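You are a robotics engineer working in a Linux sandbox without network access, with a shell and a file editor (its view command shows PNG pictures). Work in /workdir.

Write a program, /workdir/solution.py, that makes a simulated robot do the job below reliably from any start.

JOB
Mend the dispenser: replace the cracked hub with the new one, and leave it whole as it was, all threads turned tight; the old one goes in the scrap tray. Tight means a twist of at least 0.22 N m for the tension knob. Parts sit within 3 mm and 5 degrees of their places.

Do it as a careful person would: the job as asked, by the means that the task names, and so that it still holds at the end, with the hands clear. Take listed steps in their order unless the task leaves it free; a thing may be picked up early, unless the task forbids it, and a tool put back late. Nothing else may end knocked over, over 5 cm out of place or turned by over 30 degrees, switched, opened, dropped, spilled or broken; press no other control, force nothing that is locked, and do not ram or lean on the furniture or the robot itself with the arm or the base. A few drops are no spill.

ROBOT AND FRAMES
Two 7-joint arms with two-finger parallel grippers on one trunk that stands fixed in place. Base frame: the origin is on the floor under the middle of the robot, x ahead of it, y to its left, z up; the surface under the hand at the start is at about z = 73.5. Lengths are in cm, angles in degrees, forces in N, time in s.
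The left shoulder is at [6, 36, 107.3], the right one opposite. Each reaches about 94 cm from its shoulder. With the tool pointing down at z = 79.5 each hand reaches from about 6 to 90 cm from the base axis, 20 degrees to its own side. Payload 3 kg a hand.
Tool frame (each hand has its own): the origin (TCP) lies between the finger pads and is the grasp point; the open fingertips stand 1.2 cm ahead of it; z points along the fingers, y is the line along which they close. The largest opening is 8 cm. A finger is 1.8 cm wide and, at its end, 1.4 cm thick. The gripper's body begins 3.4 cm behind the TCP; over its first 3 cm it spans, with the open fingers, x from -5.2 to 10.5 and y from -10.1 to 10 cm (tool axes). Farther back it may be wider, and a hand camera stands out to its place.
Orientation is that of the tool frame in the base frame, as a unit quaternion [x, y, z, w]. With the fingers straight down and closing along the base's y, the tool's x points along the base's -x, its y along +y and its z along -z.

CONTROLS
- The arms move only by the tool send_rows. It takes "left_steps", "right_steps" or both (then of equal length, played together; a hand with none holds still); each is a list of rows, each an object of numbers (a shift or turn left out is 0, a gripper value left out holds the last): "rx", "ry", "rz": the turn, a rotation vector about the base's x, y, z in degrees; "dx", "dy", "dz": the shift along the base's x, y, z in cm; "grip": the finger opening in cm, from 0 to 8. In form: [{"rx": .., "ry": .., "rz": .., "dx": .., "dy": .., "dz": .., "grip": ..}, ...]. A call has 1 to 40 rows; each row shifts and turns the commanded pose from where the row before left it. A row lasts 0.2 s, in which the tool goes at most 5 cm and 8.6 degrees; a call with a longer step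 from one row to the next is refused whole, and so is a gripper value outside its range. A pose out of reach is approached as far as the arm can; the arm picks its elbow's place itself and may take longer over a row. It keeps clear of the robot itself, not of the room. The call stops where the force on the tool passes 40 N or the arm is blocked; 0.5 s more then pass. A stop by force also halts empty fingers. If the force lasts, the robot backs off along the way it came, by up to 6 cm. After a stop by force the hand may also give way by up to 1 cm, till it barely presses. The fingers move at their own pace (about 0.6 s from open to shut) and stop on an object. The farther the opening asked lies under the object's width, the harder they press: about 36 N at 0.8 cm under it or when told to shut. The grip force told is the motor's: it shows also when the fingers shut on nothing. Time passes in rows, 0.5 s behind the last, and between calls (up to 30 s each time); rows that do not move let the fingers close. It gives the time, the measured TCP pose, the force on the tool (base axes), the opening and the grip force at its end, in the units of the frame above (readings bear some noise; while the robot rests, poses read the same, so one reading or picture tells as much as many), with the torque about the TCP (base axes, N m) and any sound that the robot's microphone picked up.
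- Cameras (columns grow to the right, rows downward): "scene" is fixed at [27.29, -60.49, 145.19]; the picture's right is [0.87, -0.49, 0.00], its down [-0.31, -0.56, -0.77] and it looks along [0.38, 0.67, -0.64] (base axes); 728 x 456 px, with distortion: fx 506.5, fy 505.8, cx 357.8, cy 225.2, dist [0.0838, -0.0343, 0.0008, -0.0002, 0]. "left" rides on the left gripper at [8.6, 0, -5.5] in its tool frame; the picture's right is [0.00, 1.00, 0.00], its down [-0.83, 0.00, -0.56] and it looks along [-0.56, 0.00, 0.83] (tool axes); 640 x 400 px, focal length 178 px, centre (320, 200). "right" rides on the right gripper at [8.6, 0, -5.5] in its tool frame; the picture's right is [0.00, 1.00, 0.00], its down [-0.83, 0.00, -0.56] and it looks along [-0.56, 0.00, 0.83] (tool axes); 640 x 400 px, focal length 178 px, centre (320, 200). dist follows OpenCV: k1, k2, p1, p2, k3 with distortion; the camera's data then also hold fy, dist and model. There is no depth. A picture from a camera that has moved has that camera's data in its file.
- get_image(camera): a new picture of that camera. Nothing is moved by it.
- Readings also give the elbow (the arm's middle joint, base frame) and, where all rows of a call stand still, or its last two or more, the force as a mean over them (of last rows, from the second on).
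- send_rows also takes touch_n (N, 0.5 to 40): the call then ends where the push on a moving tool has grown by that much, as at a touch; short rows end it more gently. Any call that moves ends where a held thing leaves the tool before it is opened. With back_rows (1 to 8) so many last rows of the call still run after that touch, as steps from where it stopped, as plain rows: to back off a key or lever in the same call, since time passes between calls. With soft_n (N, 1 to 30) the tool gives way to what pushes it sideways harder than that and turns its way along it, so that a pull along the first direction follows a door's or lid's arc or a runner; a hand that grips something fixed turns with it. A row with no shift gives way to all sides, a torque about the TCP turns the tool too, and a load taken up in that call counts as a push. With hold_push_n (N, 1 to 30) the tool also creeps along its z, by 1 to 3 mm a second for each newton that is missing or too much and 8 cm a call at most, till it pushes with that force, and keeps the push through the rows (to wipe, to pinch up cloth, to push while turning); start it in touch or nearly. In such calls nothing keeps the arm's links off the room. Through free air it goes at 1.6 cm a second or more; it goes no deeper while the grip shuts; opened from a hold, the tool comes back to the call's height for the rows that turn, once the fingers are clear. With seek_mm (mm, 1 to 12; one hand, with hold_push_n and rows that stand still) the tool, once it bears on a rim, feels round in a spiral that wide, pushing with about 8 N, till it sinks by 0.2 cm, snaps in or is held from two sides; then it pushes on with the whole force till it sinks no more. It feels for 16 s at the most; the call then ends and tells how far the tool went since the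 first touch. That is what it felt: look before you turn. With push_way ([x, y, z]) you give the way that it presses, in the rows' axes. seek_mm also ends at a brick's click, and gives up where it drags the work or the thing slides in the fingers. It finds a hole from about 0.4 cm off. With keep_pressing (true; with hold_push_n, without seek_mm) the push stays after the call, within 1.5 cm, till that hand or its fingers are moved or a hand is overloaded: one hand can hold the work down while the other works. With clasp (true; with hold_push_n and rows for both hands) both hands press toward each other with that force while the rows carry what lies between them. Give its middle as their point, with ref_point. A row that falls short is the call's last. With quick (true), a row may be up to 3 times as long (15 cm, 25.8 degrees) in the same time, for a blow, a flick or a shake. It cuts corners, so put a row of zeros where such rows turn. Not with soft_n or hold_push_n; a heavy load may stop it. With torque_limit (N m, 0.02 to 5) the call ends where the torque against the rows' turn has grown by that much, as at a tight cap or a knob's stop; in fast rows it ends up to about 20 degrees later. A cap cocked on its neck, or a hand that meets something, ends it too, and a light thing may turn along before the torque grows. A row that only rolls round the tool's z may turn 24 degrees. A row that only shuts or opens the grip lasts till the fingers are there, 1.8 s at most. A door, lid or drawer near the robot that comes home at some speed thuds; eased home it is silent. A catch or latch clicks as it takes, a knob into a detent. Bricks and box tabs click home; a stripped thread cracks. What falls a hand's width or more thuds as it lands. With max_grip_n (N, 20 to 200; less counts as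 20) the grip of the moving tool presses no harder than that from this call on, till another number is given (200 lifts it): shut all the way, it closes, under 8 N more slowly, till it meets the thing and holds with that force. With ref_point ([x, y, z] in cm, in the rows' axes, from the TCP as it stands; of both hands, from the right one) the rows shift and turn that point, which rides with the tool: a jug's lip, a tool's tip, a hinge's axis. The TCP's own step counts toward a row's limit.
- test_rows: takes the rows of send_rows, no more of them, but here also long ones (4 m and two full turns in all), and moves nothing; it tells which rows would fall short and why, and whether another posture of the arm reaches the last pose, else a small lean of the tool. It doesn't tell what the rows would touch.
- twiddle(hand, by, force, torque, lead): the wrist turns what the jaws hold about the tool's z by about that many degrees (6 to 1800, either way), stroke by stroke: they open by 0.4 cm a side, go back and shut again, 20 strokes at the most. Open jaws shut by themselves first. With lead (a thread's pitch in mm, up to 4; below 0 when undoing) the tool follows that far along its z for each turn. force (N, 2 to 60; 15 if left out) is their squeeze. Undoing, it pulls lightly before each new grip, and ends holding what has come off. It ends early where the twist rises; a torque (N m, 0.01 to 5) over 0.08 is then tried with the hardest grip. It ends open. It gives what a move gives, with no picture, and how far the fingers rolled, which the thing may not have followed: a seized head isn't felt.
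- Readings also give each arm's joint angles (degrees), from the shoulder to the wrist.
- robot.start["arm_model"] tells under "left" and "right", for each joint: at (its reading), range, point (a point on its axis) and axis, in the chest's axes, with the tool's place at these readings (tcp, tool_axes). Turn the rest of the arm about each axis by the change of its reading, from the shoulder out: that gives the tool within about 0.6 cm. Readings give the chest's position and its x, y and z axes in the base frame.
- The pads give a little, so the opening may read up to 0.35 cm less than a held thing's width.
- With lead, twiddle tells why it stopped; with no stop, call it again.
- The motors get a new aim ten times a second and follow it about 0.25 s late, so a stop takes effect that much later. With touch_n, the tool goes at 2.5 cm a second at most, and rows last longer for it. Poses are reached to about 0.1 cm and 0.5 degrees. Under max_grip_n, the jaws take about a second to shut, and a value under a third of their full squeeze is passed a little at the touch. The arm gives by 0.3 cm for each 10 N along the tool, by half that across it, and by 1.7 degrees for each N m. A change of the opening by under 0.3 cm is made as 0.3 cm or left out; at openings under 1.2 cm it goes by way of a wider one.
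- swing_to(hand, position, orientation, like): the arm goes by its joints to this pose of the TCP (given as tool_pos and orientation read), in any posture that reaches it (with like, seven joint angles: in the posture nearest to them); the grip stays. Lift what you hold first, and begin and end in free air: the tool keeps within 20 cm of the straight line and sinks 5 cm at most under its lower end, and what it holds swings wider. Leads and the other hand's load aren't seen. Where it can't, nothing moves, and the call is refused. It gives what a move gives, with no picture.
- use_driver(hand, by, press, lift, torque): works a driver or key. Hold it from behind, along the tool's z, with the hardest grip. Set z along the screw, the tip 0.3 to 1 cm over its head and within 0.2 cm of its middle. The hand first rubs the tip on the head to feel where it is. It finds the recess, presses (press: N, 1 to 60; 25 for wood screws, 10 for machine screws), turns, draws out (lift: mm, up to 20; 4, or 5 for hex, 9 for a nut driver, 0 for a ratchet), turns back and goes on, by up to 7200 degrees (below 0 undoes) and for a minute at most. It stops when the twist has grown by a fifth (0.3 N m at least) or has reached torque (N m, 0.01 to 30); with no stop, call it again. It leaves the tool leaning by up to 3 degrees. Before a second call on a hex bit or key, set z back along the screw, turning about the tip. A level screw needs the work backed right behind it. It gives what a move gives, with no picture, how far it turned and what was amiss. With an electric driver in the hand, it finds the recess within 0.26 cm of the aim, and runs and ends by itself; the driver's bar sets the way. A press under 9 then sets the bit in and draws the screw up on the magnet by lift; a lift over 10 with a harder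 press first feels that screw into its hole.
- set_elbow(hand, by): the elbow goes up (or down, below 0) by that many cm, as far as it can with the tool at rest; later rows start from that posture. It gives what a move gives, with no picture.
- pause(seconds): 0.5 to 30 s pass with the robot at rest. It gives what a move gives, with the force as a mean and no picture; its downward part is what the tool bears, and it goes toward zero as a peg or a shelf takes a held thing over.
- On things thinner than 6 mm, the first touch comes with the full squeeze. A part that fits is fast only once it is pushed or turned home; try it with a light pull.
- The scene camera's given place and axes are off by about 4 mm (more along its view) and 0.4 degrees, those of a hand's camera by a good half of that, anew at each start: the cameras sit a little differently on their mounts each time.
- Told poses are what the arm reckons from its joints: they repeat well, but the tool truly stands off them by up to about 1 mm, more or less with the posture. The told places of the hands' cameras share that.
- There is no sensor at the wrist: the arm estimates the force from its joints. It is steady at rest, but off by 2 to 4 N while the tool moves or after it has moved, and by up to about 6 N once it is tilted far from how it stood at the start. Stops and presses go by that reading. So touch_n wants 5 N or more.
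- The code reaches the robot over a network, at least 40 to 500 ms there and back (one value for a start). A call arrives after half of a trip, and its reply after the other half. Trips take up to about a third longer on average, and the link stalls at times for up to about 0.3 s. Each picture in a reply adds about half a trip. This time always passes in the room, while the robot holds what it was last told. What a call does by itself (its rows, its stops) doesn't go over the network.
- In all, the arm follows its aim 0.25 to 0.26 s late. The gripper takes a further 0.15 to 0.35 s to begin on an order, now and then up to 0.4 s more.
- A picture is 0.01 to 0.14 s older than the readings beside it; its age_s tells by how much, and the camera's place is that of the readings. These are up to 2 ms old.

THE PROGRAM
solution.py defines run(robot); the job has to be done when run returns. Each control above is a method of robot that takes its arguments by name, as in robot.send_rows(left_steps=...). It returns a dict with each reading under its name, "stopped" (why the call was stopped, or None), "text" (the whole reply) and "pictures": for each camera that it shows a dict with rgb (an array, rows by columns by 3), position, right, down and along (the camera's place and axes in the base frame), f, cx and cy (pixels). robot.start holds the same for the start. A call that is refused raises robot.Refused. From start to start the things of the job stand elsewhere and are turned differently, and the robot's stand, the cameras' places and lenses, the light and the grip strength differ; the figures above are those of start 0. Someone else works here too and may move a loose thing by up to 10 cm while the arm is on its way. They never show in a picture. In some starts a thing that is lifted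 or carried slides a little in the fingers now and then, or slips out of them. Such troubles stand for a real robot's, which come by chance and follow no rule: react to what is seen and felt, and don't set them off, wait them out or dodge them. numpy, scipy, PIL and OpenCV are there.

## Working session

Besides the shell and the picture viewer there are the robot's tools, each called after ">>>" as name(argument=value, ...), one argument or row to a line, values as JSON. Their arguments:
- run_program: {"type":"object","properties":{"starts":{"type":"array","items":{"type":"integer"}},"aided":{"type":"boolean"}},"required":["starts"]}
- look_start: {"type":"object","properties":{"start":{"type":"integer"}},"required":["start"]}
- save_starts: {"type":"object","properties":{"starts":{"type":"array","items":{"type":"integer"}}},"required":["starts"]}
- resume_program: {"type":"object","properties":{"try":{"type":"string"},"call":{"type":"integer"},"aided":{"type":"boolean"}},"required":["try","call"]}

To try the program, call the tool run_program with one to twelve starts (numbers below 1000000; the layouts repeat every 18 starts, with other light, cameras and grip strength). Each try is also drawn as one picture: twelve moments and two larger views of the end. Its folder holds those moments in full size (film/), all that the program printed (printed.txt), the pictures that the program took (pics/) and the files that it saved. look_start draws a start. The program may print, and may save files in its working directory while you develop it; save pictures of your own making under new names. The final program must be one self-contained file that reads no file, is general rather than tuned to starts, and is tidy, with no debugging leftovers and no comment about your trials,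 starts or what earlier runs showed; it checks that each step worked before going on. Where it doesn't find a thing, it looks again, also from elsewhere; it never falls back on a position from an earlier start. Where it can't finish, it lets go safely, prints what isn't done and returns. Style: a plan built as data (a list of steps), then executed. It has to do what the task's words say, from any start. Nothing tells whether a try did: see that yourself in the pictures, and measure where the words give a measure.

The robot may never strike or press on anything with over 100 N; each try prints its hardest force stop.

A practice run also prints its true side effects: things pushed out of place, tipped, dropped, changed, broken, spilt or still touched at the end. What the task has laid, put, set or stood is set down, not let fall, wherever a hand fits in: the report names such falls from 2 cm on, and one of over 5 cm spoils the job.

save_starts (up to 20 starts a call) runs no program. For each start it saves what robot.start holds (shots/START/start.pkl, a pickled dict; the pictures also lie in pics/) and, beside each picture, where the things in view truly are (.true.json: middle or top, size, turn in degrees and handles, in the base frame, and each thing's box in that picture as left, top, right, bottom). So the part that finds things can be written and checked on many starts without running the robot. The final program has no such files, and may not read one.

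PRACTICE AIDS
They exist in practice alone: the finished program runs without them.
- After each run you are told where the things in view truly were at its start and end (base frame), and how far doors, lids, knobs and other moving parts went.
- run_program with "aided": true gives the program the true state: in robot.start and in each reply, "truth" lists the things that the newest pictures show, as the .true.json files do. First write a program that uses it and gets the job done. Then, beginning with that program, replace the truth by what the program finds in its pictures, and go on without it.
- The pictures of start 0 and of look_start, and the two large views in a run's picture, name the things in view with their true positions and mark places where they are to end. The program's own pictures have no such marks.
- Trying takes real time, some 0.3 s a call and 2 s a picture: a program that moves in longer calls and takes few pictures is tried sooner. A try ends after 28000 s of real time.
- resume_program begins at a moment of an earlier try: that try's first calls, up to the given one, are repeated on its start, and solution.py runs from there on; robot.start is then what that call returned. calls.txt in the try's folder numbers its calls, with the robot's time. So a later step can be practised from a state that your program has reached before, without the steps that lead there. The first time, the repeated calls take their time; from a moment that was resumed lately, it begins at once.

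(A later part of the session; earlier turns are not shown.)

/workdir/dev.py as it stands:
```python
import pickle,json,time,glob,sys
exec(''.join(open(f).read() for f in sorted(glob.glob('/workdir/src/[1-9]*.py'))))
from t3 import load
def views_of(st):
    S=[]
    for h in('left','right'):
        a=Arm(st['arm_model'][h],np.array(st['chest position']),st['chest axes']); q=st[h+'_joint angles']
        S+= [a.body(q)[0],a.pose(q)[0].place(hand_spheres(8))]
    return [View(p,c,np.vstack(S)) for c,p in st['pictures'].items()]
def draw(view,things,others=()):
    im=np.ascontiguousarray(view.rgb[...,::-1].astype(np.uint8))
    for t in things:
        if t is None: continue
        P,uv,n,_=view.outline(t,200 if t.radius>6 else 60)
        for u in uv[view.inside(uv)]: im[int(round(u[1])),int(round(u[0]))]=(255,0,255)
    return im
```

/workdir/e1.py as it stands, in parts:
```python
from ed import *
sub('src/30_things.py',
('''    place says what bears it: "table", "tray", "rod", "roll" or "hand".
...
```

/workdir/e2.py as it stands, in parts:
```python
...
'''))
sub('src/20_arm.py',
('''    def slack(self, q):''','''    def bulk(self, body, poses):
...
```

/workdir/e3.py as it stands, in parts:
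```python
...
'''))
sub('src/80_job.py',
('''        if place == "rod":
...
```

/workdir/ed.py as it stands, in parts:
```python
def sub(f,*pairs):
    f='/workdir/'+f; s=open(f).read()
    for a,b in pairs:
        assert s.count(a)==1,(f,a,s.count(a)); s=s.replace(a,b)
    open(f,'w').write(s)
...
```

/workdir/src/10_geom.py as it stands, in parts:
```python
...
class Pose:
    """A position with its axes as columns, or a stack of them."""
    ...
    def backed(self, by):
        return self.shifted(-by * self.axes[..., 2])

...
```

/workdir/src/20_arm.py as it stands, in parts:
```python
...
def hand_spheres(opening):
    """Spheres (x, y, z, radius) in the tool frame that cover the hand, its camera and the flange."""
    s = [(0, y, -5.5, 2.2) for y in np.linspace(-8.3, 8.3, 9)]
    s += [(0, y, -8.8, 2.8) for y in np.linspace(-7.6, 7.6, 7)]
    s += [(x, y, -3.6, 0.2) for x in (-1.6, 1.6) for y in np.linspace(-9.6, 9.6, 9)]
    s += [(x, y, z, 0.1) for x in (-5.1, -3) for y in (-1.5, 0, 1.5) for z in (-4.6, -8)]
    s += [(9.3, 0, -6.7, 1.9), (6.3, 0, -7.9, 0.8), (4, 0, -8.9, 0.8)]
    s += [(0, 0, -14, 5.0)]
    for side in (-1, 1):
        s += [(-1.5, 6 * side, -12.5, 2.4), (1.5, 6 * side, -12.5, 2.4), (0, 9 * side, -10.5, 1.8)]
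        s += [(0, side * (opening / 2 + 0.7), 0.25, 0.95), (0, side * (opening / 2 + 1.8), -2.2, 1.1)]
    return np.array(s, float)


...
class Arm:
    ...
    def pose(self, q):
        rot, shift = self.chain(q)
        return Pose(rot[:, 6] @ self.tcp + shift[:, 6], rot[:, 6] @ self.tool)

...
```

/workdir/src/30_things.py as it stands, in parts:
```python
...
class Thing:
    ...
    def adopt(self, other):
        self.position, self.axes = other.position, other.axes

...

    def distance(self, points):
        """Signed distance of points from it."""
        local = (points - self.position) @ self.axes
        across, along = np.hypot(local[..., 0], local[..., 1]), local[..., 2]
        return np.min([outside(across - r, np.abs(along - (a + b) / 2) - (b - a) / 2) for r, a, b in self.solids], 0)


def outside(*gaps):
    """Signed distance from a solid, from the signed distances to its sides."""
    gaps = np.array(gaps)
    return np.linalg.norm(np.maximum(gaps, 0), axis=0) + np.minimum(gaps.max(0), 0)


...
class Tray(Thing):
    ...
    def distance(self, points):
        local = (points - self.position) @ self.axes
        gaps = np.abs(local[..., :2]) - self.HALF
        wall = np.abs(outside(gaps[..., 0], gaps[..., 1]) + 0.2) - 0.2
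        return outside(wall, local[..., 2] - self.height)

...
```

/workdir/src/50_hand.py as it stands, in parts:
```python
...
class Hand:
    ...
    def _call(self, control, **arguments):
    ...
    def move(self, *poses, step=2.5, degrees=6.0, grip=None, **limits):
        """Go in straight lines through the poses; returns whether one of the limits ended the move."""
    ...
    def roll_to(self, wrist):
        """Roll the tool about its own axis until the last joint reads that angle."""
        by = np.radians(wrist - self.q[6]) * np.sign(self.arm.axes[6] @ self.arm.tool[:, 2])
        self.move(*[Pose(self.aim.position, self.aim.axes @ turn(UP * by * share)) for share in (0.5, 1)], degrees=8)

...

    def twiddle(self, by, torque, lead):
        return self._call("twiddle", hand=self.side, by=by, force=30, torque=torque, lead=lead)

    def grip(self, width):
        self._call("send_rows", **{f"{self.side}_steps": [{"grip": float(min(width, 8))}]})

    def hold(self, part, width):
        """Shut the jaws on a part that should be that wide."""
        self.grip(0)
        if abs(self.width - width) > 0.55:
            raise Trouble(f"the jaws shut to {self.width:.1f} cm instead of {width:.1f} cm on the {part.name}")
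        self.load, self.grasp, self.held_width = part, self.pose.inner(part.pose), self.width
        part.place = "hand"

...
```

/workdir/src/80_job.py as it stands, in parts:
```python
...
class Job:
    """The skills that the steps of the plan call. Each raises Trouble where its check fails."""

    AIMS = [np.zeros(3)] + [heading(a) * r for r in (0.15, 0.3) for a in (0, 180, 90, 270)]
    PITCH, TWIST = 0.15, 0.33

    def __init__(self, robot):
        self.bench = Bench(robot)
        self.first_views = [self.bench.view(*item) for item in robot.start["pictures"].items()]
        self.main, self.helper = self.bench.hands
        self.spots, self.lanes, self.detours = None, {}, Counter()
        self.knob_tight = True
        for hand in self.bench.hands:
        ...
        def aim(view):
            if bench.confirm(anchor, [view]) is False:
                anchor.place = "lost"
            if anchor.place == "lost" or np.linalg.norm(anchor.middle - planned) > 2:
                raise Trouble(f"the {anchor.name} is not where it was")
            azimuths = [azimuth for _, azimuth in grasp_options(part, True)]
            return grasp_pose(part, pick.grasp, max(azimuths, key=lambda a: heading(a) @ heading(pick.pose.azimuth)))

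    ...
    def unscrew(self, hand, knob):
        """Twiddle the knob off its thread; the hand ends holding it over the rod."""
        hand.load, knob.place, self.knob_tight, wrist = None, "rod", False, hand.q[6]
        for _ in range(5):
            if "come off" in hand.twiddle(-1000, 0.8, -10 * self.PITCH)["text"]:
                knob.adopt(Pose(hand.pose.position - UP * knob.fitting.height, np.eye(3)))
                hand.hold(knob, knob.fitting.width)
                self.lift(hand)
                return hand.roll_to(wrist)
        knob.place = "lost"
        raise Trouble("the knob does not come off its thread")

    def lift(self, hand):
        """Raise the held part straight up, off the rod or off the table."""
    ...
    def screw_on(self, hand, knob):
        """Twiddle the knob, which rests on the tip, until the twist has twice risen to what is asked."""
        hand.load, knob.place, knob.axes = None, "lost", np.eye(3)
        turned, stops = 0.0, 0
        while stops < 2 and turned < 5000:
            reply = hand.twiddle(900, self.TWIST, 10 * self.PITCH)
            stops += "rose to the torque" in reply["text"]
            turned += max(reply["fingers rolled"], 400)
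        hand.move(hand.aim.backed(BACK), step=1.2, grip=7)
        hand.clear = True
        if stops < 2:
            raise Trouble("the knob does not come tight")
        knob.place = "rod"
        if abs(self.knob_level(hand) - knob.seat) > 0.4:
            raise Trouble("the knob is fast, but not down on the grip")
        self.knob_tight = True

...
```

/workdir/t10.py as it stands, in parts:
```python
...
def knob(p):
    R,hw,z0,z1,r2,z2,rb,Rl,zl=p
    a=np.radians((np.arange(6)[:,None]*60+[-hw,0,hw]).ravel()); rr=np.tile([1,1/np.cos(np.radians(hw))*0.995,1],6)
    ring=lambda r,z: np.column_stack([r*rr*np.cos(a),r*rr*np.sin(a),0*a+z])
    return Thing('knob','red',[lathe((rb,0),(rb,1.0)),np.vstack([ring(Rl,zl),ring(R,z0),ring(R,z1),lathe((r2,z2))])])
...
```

```bash
cd /workdir; grep -h "plan_put.*cracked" runs/013_start*/dev.txt runs/014_start*/dev.txt; grep -h "choose.*cracked" runs/014_start*/dev.txt; cat tplan.py
```

```text
   plan_put [0.3s] cracked hub->tray cost 0.71 az -105 spot [ 55.9 -26.2  76.6] tilt 26
   plan_put [0.3s] cracked hub->tray cost 0.68 az -120 spot [ 55.9 -26.2  76.6] tilt 26
   plan_put [0.3s] cracked hub->tray cost 0.69 az -105 spot [ 55.9 -26.2  76.6] tilt 26
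   plan_put [0.3s] cracked hub->tray cost 0.64 az -90 spot [ 66.  -16.2  76.6] tilt 26
   plan_put [0.3s] cracked hub->tray cost 0.70 az -105 spot [ 66.  -16.2  76.6] tilt 26
   plan_put [0.3s] cracked hub->tray cost 0.65 az -105 spot [ 66.  -16.2  76.6] tilt 26
   plan_put [0.3s] cracked hub->tray cost 0.64 az -90 spot [ 66.  -16.2  76.6] tilt 26
   plan_put [0.3s] cracked hub->tray cost 0.75 az -105 spot [ 66.  -16.2  76.6] tilt 26
   plan_put [0.3s] cracked hub->tray cost 0.76 az -90 spot [ 66.  -16.2  76.6] tilt 26
   plan_put [0.3s] cracked hub->tray cost 0.65 az -105 spot [ 66.  -16.2  76.6] tilt 26
   plan_put [0.2s] cracked hub->tray cost 0.75 az -105 spot [ 66.  -16.2  76.6] tilt 26
   plan_put [0.2s] cracked hub->tray cost 0.67 az -105 spot [ 60.9 -21.2  76.6] tilt 26
   plan_put [0.2s] cracked hub->tray cost 0.67 az -90 spot [ 60.9 -21.2  76.6] tilt 26
   plan_put [0.3s] cracked hub->tray cost 0.63 az -105 spot [ 60.9 -21.2  76.6] tilt 26
   plan_put [0.4s] cracked hub->tray cost 1.12 az -75 spot [ 70.8 -16.2  76.6] tilt 26
   plan_put [0.3s] cracked hub->tray cost 0.65 az -90 spot [ 70.8 -16.2  76.6] tilt 26
   plan_put [0.3s] cracked hub->tray cost 0.73 az -90 spot [ 70.8 -16.2  76.6] tilt 26
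   plan_put [0.3s] cracked hub->tray cost 0.63 az -90 spot [ 70.8 -16.2  76.6] tilt 26
   plan_put [0.2s] cracked hub->tray cost 0.70 az -120 spot [58.7 -5.6 76.6] tilt 26
   plan_put [0.2s] cracked hub->tray cost 0.45 az -120 spot [58.7 -5.6 76.6] tilt 26
   plan_put [0.3s] cracked hub->tray cost 0.45 az -120 spot [58.7 -5.6 76.6] tilt 26
   plan_put [0.1s] cracked hub->tray none
   plan_put [0.1s] cracked hub->tray none
   plan_put [0.2s] cracked hub->tray none
   plan_put [0.4s] cracked hub->table cost 0.87 az 45 spot [62.  -7.  75.4] tilt 9
   plan_put [0.5s] cracked hub->table cost 0.89 az 60 spot [59.  -7.  75.4] tilt 9
   plan_put [0.5s] cracked hub->table cost 0.87 az 30 spot [62.  -7.  75.4] tilt 9
   plan_put [0.8s] cracked hub->table cost 0.87 az 45 spot [62.  -7.  75.4] tilt 9
   plan_put [0.2s] cracked hub->tray none
   plan_put [0.2s] cracked hub->tray none
   plan_put [0.2s] cracked hub->tray none
   plan_put [0.2s] cracked hub->tray none
   plan_put [0.1s] cracked hub->tray none
   plan_put [0.2s] cracked hub->tray none
   plan_put [0.1s] cracked hub->tray none
   plan_put [0.1s] cracked hub->tray none
   plan_put [0.2s] cracked hub->tray none
   plan_put [0.2s] cracked hub->tray none
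   plan_put [0.2s] cracked hub->tray none
   plan_put [0.2s] cracked hub->tray none
   plan_put [0.2s] cracked hub->tray none
   plan_put [0.2s] cracked hub->tray none
   plan_put [0.2s] cracked hub->tray none
   plan_put [0.2s] cracked hub->tray none
   plan_put [0.4s] cracked hub->table cost 1.01 az -135 spot [ 50.  -28.   75.4] tilt 9
   plan_put [0.5s] cracked hub->table cost 0.55 az 120 spot [ 50.  -28.   75.4] tilt 9
   plan_put [0.4s] cracked hub->table cost 1.11 az 150 spot [ 50. -28.  75.] tilt 0
   plan_put [0.4s] cracked hub->table cost 0.55 az 105 spot [ 50.  -28.   75.4] tilt 9
   plan_put [0.4s] cracked hub->table cost 0.41 az 120 spot [ 50. -28.  75.] tilt 0
   plan_put [0.9s] cracked hub->table cost 0.41 az 120 spot [ 50. -28.  75.] tilt 0
   plan_put [0.2s] cracked hub->tray none
   plan_put [0.2s] cracked hub->tray none
   plan_put [0.2s] cracked hub->tray none
   plan_put [0.2s] cracked hub->tray none
   plan_put [0.2s] cracked hub->tray none
   plan_put [0.2s] cracked hub->tray none
   plan_put [0.2s] cracked hub->tray none
   plan_put [0.2s] cracked hub->tray none
   plan_put [0.3s] cracked hub->tray none
   plan_put [0.3s] cracked hub->tray none
   plan_put [0.3s] cracked hub->tray none
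   plan_put [0.2s] cracked hub->tray none
   plan_put [0.2s] cracked hub->tray none
   plan_put [0.2s] cracked hub->tray none
   plan_put [0.3s] cracked hub->tray none
   plan_put [0.2s] cracked hub->tray none
   plan_put [0.4s] cracked hub->table cost 0.25 az 105 spot [ 53. -13.  75.] tilt 0
   plan_put [0.9s] cracked hub->table cost 0.25 az 105 spot [ 53. -13.  75.] tilt 0
   plan_put [0.2s] cracked hub->tray none
   plan_put [0.2s] cracked hub->tray none
   plan_put [0.2s] cracked hub->tray none
   plan_put [0.2s] cracked hub->tray none
   plan_put [0.2s] cracked hub->tray none
   plan_put [0.2s] cracked hub->tray none
   plan_put [0.2s] cracked hub->tray none
   plan_put [0.2s] cracked hub->tray none
   plan_put [0.3s] cracked hub->tray cost 0.44 az -180 spot [85.7 -7.4 76.6] tilt 26
   plan_put [0.2s] cracked hub->tray none
   plan_put [0.8s] cracked hub->table cost 0.18 az -180 spot [ 59. -22.  75.] tilt 0
   plan_put [0.2s] cracked hub->tray none
   plan_put [0.2s] cracked hub->tray none
   plan_put [0.2s] cracked hub->tray none
   plan_put [0.2s] cracked hub->tray none
   plan_put [0.2s] cracked hub->tray none
   plan_put [0.2s] cracked hub->tray none
   plan_put [0.2s] cracked hub->tray none
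   plan_put [0.2s] cracked hub->tray none
   plan_put [0.3s] cracked hub->tray cost 0.49 az -165 spot [85.7 -7.4 76.6] tilt 26
   plan_put [0.3s] cracked hub->tray none
   plan_put [1.0s] cracked hub->table cost 0.21 az 165 spot [ 71. -25.  75.] tilt 0
   plan_put [0.2s] cracked hub->tray cost 0.50 az 180 spot [85.7 -7.4 76.6] tilt 26
   plan_put [0.2s] cracked hub->tray none
   plan_put [0.9s] cracked hub->table cost 0.25 az 150 spot [ 56. -28.  75.] tilt 0
   plan_put [0.1s] cracked hub->tray none
   plan_put [0.2s] cracked hub->tray none
   plan_put [0.2s] cracked hub->tray none
   plan_put [0.1s] cracked hub->tray none
   plan_put [0.2s] cracked hub->tray none
   plan_put [0.2s] cracked hub->tray none
   plan_put [0.2s] cracked hub->tray none
   plan_put [0.1s] cracked hub->tray none
   plan_put [0.3s] cracked hub->tray cost 0.50 az 180 spot [85.7 -7.4 76.6] tilt 26
   plan_put [0.2s] cracked hub->tray none
   plan_put [0.8s] cracked hub->table cost 0.25 az 150 spot [ 71. -28.  75.] tilt 0
   plan_put [0.1s] cracked hub->tray none
   plan_put [0.1s] cracked hub->tray none
   plan_put [0.1s] cracked hub->tray cost 0.55 az -165 spot [85.7 -7.4 76.6] tilt 26
   plan_put [0.1s] cracked hub->tray none
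   plan_put [0.1s] cracked hub->tray none
   plan_put [0.1s] cracked hub->tray none
   plan_put [0.1s] cracked hub->tray none
   plan_put [0.1s] cracked hub->tray none
   plan_put [0.3s] cracked hub->tray none
   plan_put [1.4s] cracked hub->table cost 0.25 az 135 spot [ 56. -28.  75.] tilt 0
   plan_put [0.4s] cracked hub->tray cost 0.71 az -90 spot [ 66.  -16.3  76.6] tilt 26
   plan_put [0.4s] cracked hub->tray cost 0.76 az -105 spot [ 66.  -16.3  76.6] tilt 26
   plan_put [0.3s] cracked hub->tray cost 0.71 az -105 spot [ 66.  -16.3  76.6] tilt 26
   plan_put [0.3s] cracked hub->tray cost 0.70 az -90 spot [ 66.  -16.3  76.6] tilt 26
   plan_put [0.2s] cracked hub->tray cost 0.70 az -120 spot [ 65.9 -11.   76.6] tilt 26
   plan_put [0.3s] cracked hub->tray cost 0.73 az -120 spot [ 65.9 -11.   76.6] tilt 26
   plan_put [0.3s] cracked hub->tray cost 0.64 az -105 spot [ 65.9 -11.   76.6] tilt 26
   plan_put [0.3s] cracked hub->tray cost 0.69 az -120 spot [ 65.9 -11.   76.6] tilt 26
   plan_put [0.0s] cracked hub->tray none
   plan_put [0.1s] cracked hub->tray cost 3.09 az -15 spot [ 65.9 -11.   76.2] tilt 121
   plan_put [0.0s] cracked hub->table none
   plan_put [0.3s] cracked hub->table cost 3.59 az -45 spot [ 44.  -10.   75.8] tilt 121
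   plan_put [0.0s] cracked hub->tray none
   plan_put [0.2s] cracked hub->tray cost 3.09 az -15 spot [ 65.9 -11.   76.2] tilt 121
   plan_put [0.0s] cracked hub->table none
   plan_put [0.4s] cracked hub->table cost 3.59 az -45 spot [ 44.  -10.   75.8] tilt 121
   plan_put [0.3s] cracked hub->tray cost 0.71 az -90 spot [ 71.  -16.2  76.6] tilt 26
   plan_put [0.3s] cracked hub->tray cost 1.14 az -75 spot [ 71.  -16.2  76.6] tilt 26
   plan_put [0.3s] cracked hub->tray cost 1.06 az -75 spot [ 71.  -16.2  76.6] tilt 26
   plan_put [0.3s] cracked hub->tray cost 0.69 az -90 spot [ 71.  -16.2  76.6] tilt 26
   plan_put [0.3s] cracked hub->tray cost 0.70 az -90 spot [ 66.  -11.1  76.6] tilt 26
   plan_put [0.3s] cracked hub->tray cost 0.73 az -75 spot [ 66.  -11.1  76.6] tilt 26
   plan_put [0.2s] cracked hub->tray cost 0.70 az -105 spot [ 66.  -11.1  76.6] tilt 26
   plan_put [0.3s] cracked hub->tray cost 0.67 az -90 spot [ 66.  -11.1  76.6] tilt 26
   plan_put [0.0s] cracked hub->tray none
   plan_put [0.0s] cracked hub->tray none
   plan_put [0.0s] cracked hub->tray none
   plan_put [0.0s] cracked hub->tray none
   plan_put [0.0s] cracked hub->tray none
   plan_put [0.0s] cracked hub->tray none
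   plan_put [0.0s] cracked hub->table none
   plan_put [0.0s] cracked hub->table none
   plan_put [0.0s] cracked hub->table none
   plan_put [0.0s] cracked hub->table none
   plan_put [0.0s] cracked hub->table none
   plan_put [0.0s] cracked hub->table none
   plan_put [0.0s] cracked hub->tray none
   plan_put [0.0s] cracked hub->tray none
   plan_put [0.0s] cracked hub->tray none
   plan_put [0.0s] cracked hub->tray none
   plan_put [0.0s] cracked hub->tray none
   plan_put [0.0s] cracked hub->tray none
   plan_put [0.0s] cracked hub->table none
   plan_put [0.0s] cracked hub->table none
   plan_put [0.0s] cracked hub->table none
   plan_put [0.0s] cracked hub->table none
   plan_put [0.0s] cracked hub->table none
   plan_put [0.0s] cracked hub->table none
   plan_put [0.0s] cracked hub->tray none
   plan_put [0.0s] cracked hub->tray none
   plan_put [0.0s] cracked hub->tray none
   plan_put [0.0s] cracked hub->tray none
   plan_put [0.0s] cracked hub->tray none
   plan_put [0.0s] cracked hub->tray none
   plan_put [0.0s] cracked hub->table none
   plan_put [0.0s] cracked hub->table none
   plan_put [0.0s] cracked hub->table none
   plan_put [0.0s] cracked hub->table none
   plan_put [0.0s] cracked hub->table none
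   plan_put [0.0s] cracked hub->table none
   plan_put [0.0s] cracked hub->tray none
   plan_put [0.0s] cracked hub->tray none
   plan_put [0.0s] cracked hub->tray none
   plan_put [0.0s] cracked hub->tray none
   plan_put [0.0s] cracked hub->tray none
   plan_put [0.0s] cracked hub->tray none
   plan_put [0.0s] cracked hub->table none
   plan_put [0.0s] cracked hub->table none
   plan_put [0.0s] cracked hub->table none
   plan_put [0.0s] cracked hub->table none
   plan_put [0.0s] cracked hub->table none
   plan_put [0.0s] cracked hub->table none
   plan_put [0.0s] cracked hub->tray none
   plan_put [0.0s] cracked hub->tray none
   plan_put [0.0s] cracked hub->tray none
   plan_put [0.0s] cracked hub->tray none
   plan_put [0.0s] cracked hub->tray none
   plan_put [0.0s] cracked hub->tray none
   plan_put [0.0s] cracked hub->table none
   plan_put [0.0s] cracked hub->table none
   plan_put [0.0s] cracked hub->table none
   plan_put [0.0s] cracked hub->table none
   plan_put [0.0s] cracked hub->table none
   plan_put [0.0s] cracked hub->table none
   plan_put [0.0s] cracked hub->tray none
   plan_put [0.0s] cracked hub->tray none
   plan_put [0.0s] cracked hub->tray none
   plan_put [0.0s] cracked hub->tray none
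   plan_put [0.0s] cracked hub->tray none
   plan_put [0.0s] cracked hub->tray none
   plan_put [0.0s] cracked hub->table none
   plan_put [0.0s] cracked hub->table none
   plan_put [0.0s] cracked hub->table none
   plan_put [0.0s] cracked hub->table none
   plan_put [0.0s] cracked hub->table none
   plan_put [0.0s] cracked hub->table none
   plan_put [0.0s] cracked hub->tray none
   plan_put [0.0s] cracked hub->tray none
   plan_put [0.0s] cracked hub->tray none
   plan_put [0.0s] cracked hub->tray none
   plan_put [0.0s] cracked hub->tray none
   plan_put [0.0s] cracked hub->tray none
   plan_put [0.0s] cracked hub->table none
   plan_put [0.0s] cracked hub->table none
   plan_put [0.0s] cracked hub->table none
   plan_put [0.0s] cracked hub->table none
   plan_put [0.0s] cracked hub->table none
   plan_put [0.0s] cracked hub->table none
   plan_put [0.4s] cracked hub->tray cost 0.58 az -75 spot [ 61.1 -26.3  75.8] tilt 9
   plan_put [0.4s] cracked hub->tray cost 1.42 az -105 spot [ 61.1 -26.3  75.8] tilt 9
   plan_put [0.4s] cracked hub->tray cost 2.57 az -104 spot [ 61.1 -26.3  76.6] tilt 26
   plan_put [0.4s] cracked hub->tray cost 0.43 az -60 spot [ 74.9 -11.5  75.8] tilt 9
   plan_put [0.4s] cracked hub->tray cost 1.32 az -90 spot [ 74.9 -11.5  75.8] tilt 9
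   plan_put [0.4s] cracked hub->tray cost 0.60 az -90 spot [ 65.9 -16.2  76.6] tilt 26
   plan_put [0.4s] cracked hub->tray cost 0.64 az -105 spot [ 66.  -16.2  76.6] tilt 26
   plan_put [0.4s] cracked hub->tray cost 0.50 az -30 spot [ 71.  -26.1  76.6] tilt 26
   plan_put [0.4s] cracked hub->tray cost 0.28 az -60 spot [70.9 -6.2 75.8] tilt 9
   plan_put [0.4s] cracked hub->tray cost 1.16 az -90 spot [70.9 -6.2 76.6] tilt 26
   plan_put [0.4s] cracked hub->tray cost 0.57 az -60 spot [ 71.  -16.4  75.8] tilt 9
   plan_put [0.4s] cracked hub->tray cost 1.18 az -90 spot [ 71.  -16.4  76.6] tilt 26
   plan_put [0.4s] cracked hub->tray cost 0.57 az -135 spot [61.  -6.4 75.8] tilt 9
   plan_put [0.5s] cracked hub->tray cost 0.86 az -75 spot [61.  -6.4 75.8] tilt 9
   plan_put [0.5s] cracked hub->tray cost 1.82 az -105 spot [61.  -6.4 76.6] tilt 26
   plan_put [0.4s] cracked hub->tray cost 0.81 az -105 spot [ 65.3 -16.8  76.6] tilt 26
   plan_put [1.3s] cracked hub->table cost 0.87 az 45 spot [62.  -7.  75.4] tilt 9
   plan_put [0.4s] cracked hub->tray cost 0.44 az -180 spot [85.7 -7.4 76.6] tilt 26
   plan_put [0.4s] cracked hub->tray cost 0.67 az -120 spot [ 65.9 -11.   76.6] tilt 26
   plan_put [0.4s] cracked hub->tray cost 0.51 az -120 spot [ 66.  -11.1  75.8] tilt 9
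   plan_put [0.5s] cracked hub->tray cost 0.88 az -60 spot [ 66.  -11.1  75.8] tilt 9
   plan_put [0.5s] cracked hub->tray cost 1.82 az -90 spot [ 66.  -11.1  76.6] tilt 26
   choose [0.5s] cracked hub->tray left cost 0.13 az -45 angle 67
   choose [1.3s] cracked hub->tray left cost 0.11 az -60 angle 67
   choose [1.3s] cracked hub->tray left cost 0.19 az -90 angle 67
   choose [1.3s] cracked hub->tray left cost 0.28 az -105 angle 67
   choose [0.5s] cracked hub->tray right cost 0.19 az 0 angle 67
   choose [1.2s] cracked hub->tray left cost 0.11 az -60 angle 67
   choose [1.3s] cracked hub->tray left cost 0.22 az -90 angle 67
   choose [0.9s] cracked hub->tray left cost 0.12 az -75 angle 67
   choose [1.2s] cracked hub->tray left cost 0.18 az -105 angle 67
   choose [3.9s] cracked hub->table left cost 0.15 az 45 angle 67
   choose [3.2s] cracked hub->tray right cost 0.04 az -180 angle -0
   choose [0.9s] cracked hub->tray left cost 0.11 az -90 angle 67
   choose [0.9s] cracked hub->tray left cost 0.20 az -90 angle 67
# offline planning test with true places, no robot
from dev import *
class Fake:
    def __init__(s,st): s.start=st
def setup(s):
    st,T=load(s); job=Job(Fake(st)); b=job.bench; job.park=lambda h:None
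    job.survey()
    for name,part, ignored in (("rod",b.scrap, b.stack()[1:]), ("new hub",b.things["new hub"], [])):
        pl = Planner(b, job.main, part, ignored)
        for pick in (pl.picks(True) or pl.picks(False))[:1]: job.keep_free(name, pick.pose)
    return job,b
def sim(job,name,goal,out):
    b=job.bench; part=b.things[name]
    for k in range(5):
        if b.bearer(part).place==goal: return True
        try: pick,place=job.choose(part,goal)
        except Trouble as e: out.append(f'   FAIL {e}'); return False
        pl=Planner(b,pick.hand,part)
        put=job.plan_put(pick.hand,part,place,pick.q_lifted,pl.lifted(pick.pose),pick.pose.inner(part.pose),pick.grasp.width)
        out.append(f'{name[:3]}>{place[:3]} {pick.hand.side[0]} {pick.cost:.1f}+{put.cost:.1f}'+(f' t{put.spot.tilt:.0f}' if place!='rod' and put.spot.tilt>1 else ''))
        tilt=min(part.rests,key=lambda r:abs(r-put.spot.tilt))
        part.adopt(part.resting(put.spot.middle,tilt,bearing(put.spot.axis)) if place!='rod' else put.spot); part.place=place; b.restack(); job.lanes.pop(name,None); job.detours[name]+=place!=goal
        if place=='table': job.keep_free(name,put.route[-1])
    out.append('FAIL endless'); return False
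if __name__=='__main__':
  for s in eval(sys.argv[1]):
    t0=time.time(); job,b=setup(s); out=[f'{s} {job.main.side[0]}']
    for step in PLAN[2:]: sim(job,*step.arguments,out)
    print(' | '.join(out),'%.0fs'%(time.time()-t0),flush=True)
```

```bash
cd /workdir; python3 - <<'EOF'
from ed import *
sub('src/20_arm.py',("""    s += [(x, y, z, 0.1) for x in (-5.1, -3) for y in (-1.5, 0, 1.5) for z in (-4.6, -8)]
""","""    s += [(-5.1, y, -4.6, 0.1) for y in (-1.5, 0, 1.5)]
    s += [(x, y, z, 0.7) for x, z in ((-3.2, -5.2), (-4.5, -5.2), (-4.5, -6.4), (-4.5, -7.6)) for y in (-0.9, 0.9)]
"""))
sub('src/30_things.py',("""    def distance(self, points):
        local = (points - self.position) @ self.axes
        gaps = np.abs(local[..., :2]) - self.HALF
        wall = np.abs(outside(gaps[..., 0], gaps[..., 1]) + 0.2) - 0.2
        return outside(wall, local[..., 2] - self.height)
""","""    def distance(self, points):
        \"\"\"Signed distance of points from its thin walls, less a margin.\"\"\"
        local = (points - self.position) @ self.axes
        gaps = np.abs(local[..., :2]) - self.HALF
        wall = np.abs(outside(gaps[..., 0], gaps[..., 1]) + 0.2) - 0.2
        return outside(wall, local[..., 2] - self.height) - 0.4
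"""))
sub('src/50_hand.py',("""    def twiddle(self, by, torque, lead):
""","""    def press_and_turn(self, by, step, **limits):
        \"\"\"Roll the tool about its own axis while it bears down; returns whether a limit ended that.\"\"\"
        roll = dict(zip(("rx", "ry", "rz"), (self.aim.axes[:, 2] * np.copysign(step, by)).tolist()))
        rows = [{}] * 5 + [roll] * round(abs(by) / step)
        stopped = self._call("send_rows", **{f"{self.side}_steps": rows}, hold_push_n=20, **limits)["stopped"]
        self.aim = self.pose
        return bool(stopped)

    def twiddle(self, by, torque, lead):
"""))
sub('src/80_job.py',("PITCH, TWIST = 0.15, 0.33","PITCH, TWIST = 0.15, 0.25"),
("""        \"\"\"Twiddle the knob off its thread; the hand ends holding it over the rod.\"\"\"
        hand.load, knob.place, self.knob_tight, wrist = None, "rod", False, hand.q[6]
        for _ in range(5):
            if "come off" in hand.twiddle(-1000, 0.8, -10 * self.PITCH)["text"]:
                knob.adopt(Pose(hand.pose.position - UP * knob.fitting.height, np.eye(3)))
                hand.hold(knob, knob.fitting.width)
                self.lift(hand)
                return hand.roll_to(wrist)
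""","""        \"\"\"Take the knob off its thread; the hand ends holding it over the rod.

        While the knob is stiff the hand bears down on it, or the free foot would turn along.
        \"\"\"
        hand.load, knob.place, self.knob_tight, wrist = None, "rod", False, hand.q[6]
        stiff = True
        for _ in range(6):
            if stiff:
                hand.grip(0)
                hand.press_and_turn(-48, 4)
            text = hand.twiddle(-1000, self.TWIST, -10 * self.PITCH)["text"]
            stiff = "rose to the torque" in text
            if "come off" in text:
                knob.adopt(Pose(hand.pose.position - UP * knob.fitting.height, np.eye(3)))
                hand.hold(knob, knob.fitting.width)
                self.lift(hand)
                return hand.roll_to(wrist)
"""),
("""        \"\"\"Twiddle the knob, which rests on the tip, until the twist has twice risen to what is asked.\"\"\"
        hand.load, knob.place, knob.axes = None, "lost", np.eye(3)
        turned, stops = 0.0, 0
        while stops < 2 and turned < 5000:
            reply = hand.twiddle(900, self.TWIST, 10 * self.PITCH)
            stops += "rose to the torque" in reply["text"]
            turned += max(reply["fingers rolled"], 400)
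        hand.move(hand.aim.backed(BACK), step=1.2, grip=7)
        hand.clear = True
        if stops < 2:
""","""        \"\"\"Twiddle the knob, which rests on the tip, until the twist has risen; then bear down and turn it home.\"\"\"
        hand.load, knob.place, knob.axes = None, "lost", np.eye(3)
        turned, home = 0.0, False
        while not home and turned < 5000:
            reply = hand.twiddle(900, self.TWIST, 10 * self.PITCH)
            turned += max(reply["fingers rolled"], 400)
            if "rose to the torque" in reply["text"]:
                hand.grip(0)
                home = hand.press_and_turn(18, 1.5, torque_limit=2 * self.TWIST) or reply["fingers rolled"] < 10
        hand.grip(7)
        hand.move(hand.aim.backed(BACK), step=1.2)
        hand.clear = True
        if not home:
"""))
EOF
./build.sh dev; timeout 560 python3 tplan.py "range(18)" 2>&1 | sed -e 's/kno>tab[^|]*| gri>tab[^|]*| //' | cut -c1-200
```

```text
1894 solution.py
0 l | rol>tab l 0.1+0.7 | cra>tra l 0.1+0.5 t26 | new>rod l 0.2+0.1 | rol>rod l 0.1+0.0 | gri>rod l 0.0+0.0 | kno>rod l 0.1+0.0 12s
1 l | rol>tab l 0.1+0.6 | cra>tra l 0.1+0.7 t26 | new>tab l 0.1+0.4 | new>rod l 0.1+0.1 | rol>rod l 0.2+0.0 | gri>rod l 0.1+0.0 | kno>rod l 0.1+0.0 17s
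2 l | rol>tab l 0.1+0.6 | cra>tra l 0.1+0.7 t26 | new>tab l 0.6+1.7 | new>rod l 0.1+0.0 | rol>rod l 0.1+0.0 | gri>rod l 0.1+0.0 | kno>rod l 0.1+0.0 21s
3 l | rol>tab l 0.1+0.7 | cra>tra l 0.2+0.5 t26 | new>rod l 0.1+0.0 | rol>rod l 0.2+0.1 | gri>rod l 0.1+0.0 | kno>rod l 0.1+0.0 15s
4 l | rol>tab l 0.1+1.1 | cra>tra l 0.1+0.5 t26 | new>rod l 0.8+0.3 | rol>rod l 0.1+0.0 | gri>rod l 0.1+0.0 | kno>rod l 0.1+0.1 14s
5 l | rol>tab l 0.1+0.6 | cra>tab l 0.1+0.9 t9 | cra>tra r 0.0+0.5 t26 | new>rod l 0.2+0.1 | rol>rod l 0.1+0.0 | gri>rod l 0.0+0.0 | kno>rod l 0.0+0.0 14s
6 l | rol>tab l 0.1+0.6 | cra>tra l 0.1+0.7 t26 | new>tab l 0.1+0.6 | new>rod l 0.1+0.4 | rol>rod l 0.1+0.0 | gri>rod l 0.1+0.0 | kno>rod l 0.1+0.0 13s
7 l | rol>tab l 0.1+0.6 | cra>tra l 0.2+0.5 t26 | new>rod l 0.2+0.0 | rol>rod l 0.1+0.0 | gri>rod l 0.1+0.0 | kno>rod l 0.1+0.1 15s
8 l | rol>tab l 0.1+0.5 | cra>tra l 0.1+0.7 t26 | new>tab l 0.2+0.7 | new>rod l 0.2+0.5 | rol>rod l 0.1+0.0 | gri>rod l 0.1+0.0 | kno>rod l 0.1+0.0 17s
9 l | rol>tab l 0.1+0.5 | cra>tra l 0.1+0.7 t26 | new>tab l 0.1+0.7 | new>rod l 0.1+0.4 | rol>rod l 0.1+0.0 | gri>rod l 0.1+0.0 | kno>rod l 0.1+0.0 14s
10 l | rol>tab l 0.1+0.6 | cra>tra l 0.1+0.7 t26 | new>tab l 0.1+0.9 | new>rod l 0.1+0.1 | rol>rod l 0.1+0.0 | gri>rod l 0.1+0.0 | kno>rod l 0.1+0.1 15s
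11 l | rol>tab l 0.1+0.6 | cra>tra l 0.1+0.6 t26 | new>tab l 0.8+0.9 | new>rod l 0.1+0.0 | rol>rod l 0.2+0.0 | gri>rod l 0.1+0.0 | kno>rod l 0.1+0.0 13s
12 l | rol>tab l 0.1+0.5 | cra>tra l 0.1+0.6 t26 | new>rod l 0.2+0.1 | rol>rod l 0.1+0.0 | gri>rod l 0.1+0.0 | kno>rod l 0.1+0.0 10s
13 r | rol>tab r 0.1+0.6 | cra>tra r 0.1+0.4 t26 |    FAIL no way was found to move the new hub | rol>rod r 0.1+0.1 | gri>rod r 0.1+0.0 | kno>rod r 0.1+0.0 11s
14 l | rol>tab l 0.1+0.7 | cra>tra l 0.1+0.7 t26 | new>rod l 0.4+0.0 | rol>rod l 0.1+0.2 | gri>rod l 0.1+0.0 | kno>rod l 0.0+0.0 11s
15 l | rol>tab l 0.1+0.5 | cra>tra l 0.1+0.7 t26 | new>rod l 0.7+0.1 | rol>rod l 0.1+0.0 | gri>rod l 0.1+0.0 | kno>rod l 0.1+0.0 11s
16 l | rol>tab l 0.1+0.7 | cra>tra l 0.1+0.6 t26 | new>tab l 0.1+1.0 | new>rod l 0.1+0.1 | rol>rod l 0.1+0.1 | gri>rod l 0.1+0.0 | kno>rod l 0.1+0.0 17s
17 l | rol>tab l 0.1+0.6 | cra>tra l 0.1+0.9 t26 | new>rod l 1.0+0.4 | rol>rod l 0.1+0.0 | gri>rod l 0.1+0.0 | kno>rod l 0.1+0.0 15s
```

```bash
cd /workdir; for s in 11 16 17; do echo == $s; grep -n -B7 -A12 ">>> While.*\(slipped\|not where\)" runs/014_start$s/dev.txt | cut -c1-210; done
```

```text
== 11
169-#151 t473 send_rows l 11 {} -> [51.47, 43.87, 81.18] F[-0.4, -1.9, 0.3] Mz-0.25 w8.0 
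170-   confirm [0.0s] #152 True m[0.98 2.  ] plug [53.07 37.89 80.6 ] tilt 0.0 err [-0.03 -0.01  0.  ] ttilt 0
171-#153 t476 send_rows l 10 {'touch_n': 9} -> [52.61, 39.59, 80.28] F[-0.7, -0.6, -0.2] Mz-0.21 w8.0 
172-#154 t479 send_rows l 7 {'touch_n': 7} -> [53.01, 38.16, 80.02] F[-0.4, -0.8, -0.5] Mz-0.39 w8.0 
173-#155 t480 send_rows l 1 {} -> [53.02, 38.17, 80.03] F[-0.3, -0.8, -0.6] Mz-0.39 w5.31 
174-#156 t482 send_rows l 5 {} -> [52.99, 38.16, 85.03] F[0.2, -1.5, -1.0] Mz-0.59 w4.32 stopped in row 5 (left hand): the held thing left the tool; the commanded pose is now the measured one
175-#157 t484 pause l 0 {'seconds': 1} -> [52.98, 38.16, 85.01] F[0.4, -1.2, -0.6] Mz-0.54 w0.0 
176:>>> While trying to fit the roll: the roll has slipped out of the jaws.
177-#158 t486 send_rows l 1 {} -> [52.98, 38.16, 85.01] F[0.5, -1.2, -0.7] Mz-0.54 w8.0 
178-#159 t489 send_rows l 14 {} -> [51.47, 43.91, 106.49] F[0.4, -1.3, -1.1] Mz-0.66 w8.0 
179-   shows [0.0s] #162 plug False m[-0.    1.33]
180-   search [1.7s] #162 True table plug:roll roll [53.13 37.72 77.3 ] tilt 0.0 err [ 0.13 -0.28 -0.  ] ttilt 0
181-   choose [0.7s] roll->rod left cost 0.11 az -75 angle 78
182-#163 t494 swing_to l 0 {} -> [51.54, 43.65, 106.47] F[-0.2, -0.7, -0.6] Mz-0.54 w8.0 
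183-   confirm [0.0s] #165 True m[1.   1.23] plug [52.95 38.15 80.6 ] tilt 0.0 err [-0.05  0.05 -0.  ] ttilt 0
184-#166 t498 send_rows l 11 {} -> [51.33, 44.07, 81.2] F[-1.0, -1.0, -0.6] Mz-0.2 w8.0 
185-   confirm [0.0s] #167 True m[0.99 2.  ] plug [52.95 38.12 80.6 ] tilt 0.0 err [-0.05  0.02  0.  ] ttilt 0
186-#168 t501 send_rows l 10 {'touch_n': 9} -> [52.53, 39.89, 80.27] F[0.5, -0.2, -0.2] Mz-0.45 w8.0 
187-#169 t503 send_rows l 7 {'touch_n': 7} -> [52.9, 38.38, 80.02] F[0.1, -0.1, 0.8] Mz-0.36 w8.0 
188-#170 t505 send_rows l 1 {} -> [52.89, 38.39, 80.03] F[0.1, -0.4, 1.4] Mz-0.39 w5.33 
== 16
222-#196 t545 send_rows l 7 {'touch_n': 7} -> [47.1, 19.89, 79.7] F[0.1, -0.2, 1.1] Mz-0.07 w6.83 
223-#197 t547 send_rows l 1 {} -> [47.02, 19.96, 79.72] F[0.9, 0.0, -0.1] Mz0.1 w3.39 
224-#198 t548 send_rows l 5 {} -> [47.04, 19.94, 84.7] F[1.0, 0.3, -0.8] Mz0.06 w3.39 
225-   measure_load [0.1s] #199 False in hand [-0.21  0.03  6.23] axis [-0.6 -0.1] grip [47.22 19.81 82.18] tilt 0.6 err [ 0.22 -0.19 -0.02] ttilt 0
226-   plan_put [0.4s] grip->rod cost 0.00 az 150 spot [66.6 25.6 88.6] tilt 0
227-#200 t552 send_rows l 25 {} -> [47.05, 19.92, 101.28] F[0.9, -0.5, -0.3] Mz0.06 w0.0 heard: thud / stopped in row 10 (left hand): the held thing left the tool; the commanded pose is now the measured one
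228-#201 t554 pause l 0 {'seconds': 1} -> [47.05, 19.92, 101.28] F[0.7, -0.3, -0.1] Mz0.06 w0.0 
229:>>> While trying to fit the grip: the grip has slipped out of the jaws.
230-#202 t555 send_rows l 1 {} -> [47.05, 19.92, 101.28] F[0.7, -0.3, -0.1] Mz0.07 w8.0 
231-#203 t557 send_rows l 6 {} -> [47.03, 19.93, 107.33] F[1.8, 0.0, 0.3] Mz0.07 w8.0 
232-   shows [0.0s] #206 grip False m[0.   0.54]
233-   search [0.5s] #206 True table plug:roll grip [41.73 13.52 75.2 ] tilt 90.0 err [ 0.03 -0.08  0.1 ] ttilt 90
234-   choose [1.3s] grip->table left cost 0.15 az 36 angle 78
235-#207 t564 swing_to l 0 {} -> [44.0, 15.13, 106.53] F[0.4, -0.1, 0.8] Mz0.03 w8.0 
236-   confirm [0.0s] #209 True m[1.   0.73] grip [41.73 13.51 75.2 ] tilt 90.0 err [ 0.03 -0.09  0.1 ] ttilt 90
237-#210 t568 send_rows l 11 {} -> [43.95, 15.17, 81.2] F[1.5, -1.0, 0.2] Mz0.04 w6.79 
238-   confirm [0.0s] #211 True m[0.98 1.55] grip [41.67 13.5  75.2 ] tilt 90.0 err [-0.03 -0.1   0.1 ] ttilt 90
239-#212 t571 send_rows l 9 {'touch_n': 9} -> [43.11, 14.55, 76.92] F[0.2, -0.6, 0.5] Mz0.04 w6.79 
240-#213 t573 send_rows l 7 {'touch_n': 7} -> [42.86, 14.4, 75.46] F[0.6, 0.8, -0.4] Mz-0.06 w6.79 
241-#214 t575 send_rows l 1 {} -> [42.87, 14.4, 75.47] F[-0.2, 1.1, 2.4] Mz-0.03 w3.28 
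--
282->>> Done: fit the grip.
283-   choose [0.4s] knob->rod left cost 0.06 az -180 angle 0
284-#252 t644 send_rows l 7 {} -> [66.25, 25.78, 106.54] F[1.1, 0.3, -0.7] Mz0.0 w5.38 
285-#253 t647 swing_to l 0 {} -> [49.94, 37.82, 106.52] F[0.1, 0.5, 1.1] Mz-0.04 w5.38 
286-   confirm [0.1s] #255 True m[1.   0.87] knob [49.81 37.88 74.86] tilt 0.0 err [ 0.01 -0.12  0.06] ttilt 0
287-#256 t651 send_rows l 10 {} -> [49.78, 37.97, 81.79] F[1.7, 0.5, 0.9] Mz0.11 w7.57 
288-   confirm [0.1s] #257 True m[1.   1.72] knob [54.95 36.   74.86] tilt 0.0 err [0.05 0.   0.06] ttilt 0
289:>>> While trying to screw the knob on tight: the knob is not where it was.
290-#258 t652 send_rows l 1 {} -> [49.79, 37.97, 81.8] F[1.9, 0.6, 1.2] Mz0.1 w8.0 
291-#259 t656 send_rows l 13 {} -> [49.75, 37.96, 106.5] F[-0.8, -0.3, -0.2] Mz0.04 w8.0 
292-   choose [0.4s] knob->rod left cost 0.06 az -180 angle 0
293-#260 t658 swing_to l 0 {} -> [54.87, 36.06, 106.48] F[0.5, -0.1, 1.4] Mz0.09 w8.0 
294-   confirm [0.1s] #262 True m[1.   0.87] knob [54.9  35.92 74.86] tilt 0.0 err [-0.   -0.08  0.06] ttilt 0
295-#263 t663 send_rows l 10 {} -> [54.97, 35.87, 81.78] F[0.4, 0.3, 0.4] Mz-0.14 w7.57 
296-   confirm [0.1s] #264 True m[1. 2.] knob [54.93 35.97 74.86] tilt 0.0 err [ 0.03 -0.03  0.06] ttilt 0
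297-#265 t666 send_rows l 9 {'touch_n': 9} -> [54.99, 35.95, 77.27] F[-1.2, 0.6, 0.8] Mz0.1 w7.57 
298-#266 t668 send_rows l 6 {'touch_n': 7} -> [55.01, 35.93, 75.86] F[0.6, -0.3, 0.6] Mz-0.02 w7.57 
299-#267 t670 send_rows l 1 {} -> [55.02, 35.98, 75.81] F[0.6, -1.2, -0.6] Mz0.08 w4.13 
300-#268 t672 send_rows l 5 {} -> [55.0, 36.05, 80.76] F[1.5, 0.7, -0.3] Mz0.12 w4.13 
301-   measure_load [0.2s] #269 False in hand [-0.02  0.02  2.23] axis [ 0.1 -0.1] knob [55.01 36.02 79.88] tilt 0.1 err [ 0.11  0.02 -0.02] ttilt 0
== 17
114->>> Done: put the cracked hub in the scrap tray.
115-   choose [4.3s] new hub->table left cost 0.78 az 75 angle 30
116-#101 t371 send_rows l 13 {} -> [66.34, -13.15, 106.53] F[0.1, 0.3, -1.1] Mz0.16 w5.54 
117-#102 t376 swing_to l 0 {} -> [70.61, -0.73, 106.49] F[-1.6, -0.2, -0.1] Mz-0.33 w5.54 
118-   confirm [0.0s] #104 True m[1.   1.05] new hub [71.36  2.3  75.  ] tilt 0.0 err [-0.04 -0.1  -0.  ] ttilt 0
119-#105 t380 send_rows l 11 {} -> [70.5, -0.59, 81.4] F[-2.4, -1.1, 0.0] Mz-0.22 w7.04 
120-   confirm [0.0s] #106 False m[-0.11  2.  ] new hub [71.36  2.3  75.  ] tilt 0.0 err [-2.04 -6.6  -0.  ] ttilt 0
121:>>> While trying to fit the new hub: the new hub is not where it was.
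122-#107 t381 send_rows l 1 {} -> [70.49, -0.58, 81.43] F[-2.4, -1.0, 0.0] Mz-0.22 w7.99 
123-#108 t385 send_rows l 14 {} -> [70.52, -0.58, 106.46] F[-1.0, 0.0, 0.3] Mz-0.02 w7.99 
124-   shows [0.0s] #111 new hub False m[0.   2.09]
125-   search [0.6s] #111 True table plug:roll new hub [73.34  8.86 75.  ] tilt 0.0 err [-0.06 -0.04 -0.  ] ttilt 0
126-   choose [0.5s] new hub->rod left cost 0.66 az -60 angle 67
127-#112 t390 swing_to l 0 {} -> [70.37, 14.03, 106.48] F[1.8, -0.5, -1.3] Mz-0.11 w7.99 
128-   confirm [0.0s] #114 True m[1.   1.09] new hub [73.35  8.95 75.  ] tilt 0.0 err [-0.05  0.05 -0.  ] ttilt 0
129-#115 t394 send_rows l 11 {} -> [70.34, 14.06, 79.0] F[0.0, -0.6, -0.1] Mz0.06 w7.0 
130-   confirm [0.0s] #116 True m[1. 2.] new hub [73.37  8.9  75.  ] tilt 0.0 err [-0.03  0.   -0.  ] ttilt 0
131-#117 t397 send_rows l 10 {'touch_n': 9} -> [72.46, 10.48, 77.33] F[1.3, 1.1, -1.0] Mz-0.19 w7.0 
132-#118 t399 send_rows l 7 {'touch_n': 7} -> [73.11, 9.35, 76.69] F[0.3, 1.4, -0.5] Mz0.06 w7.0 
133-#119 t401 send_rows l 1 {} -> [73.19, 9.32, 76.71] F[0.3, 1.9, -0.7] Mz-0.05 w3.43 
```

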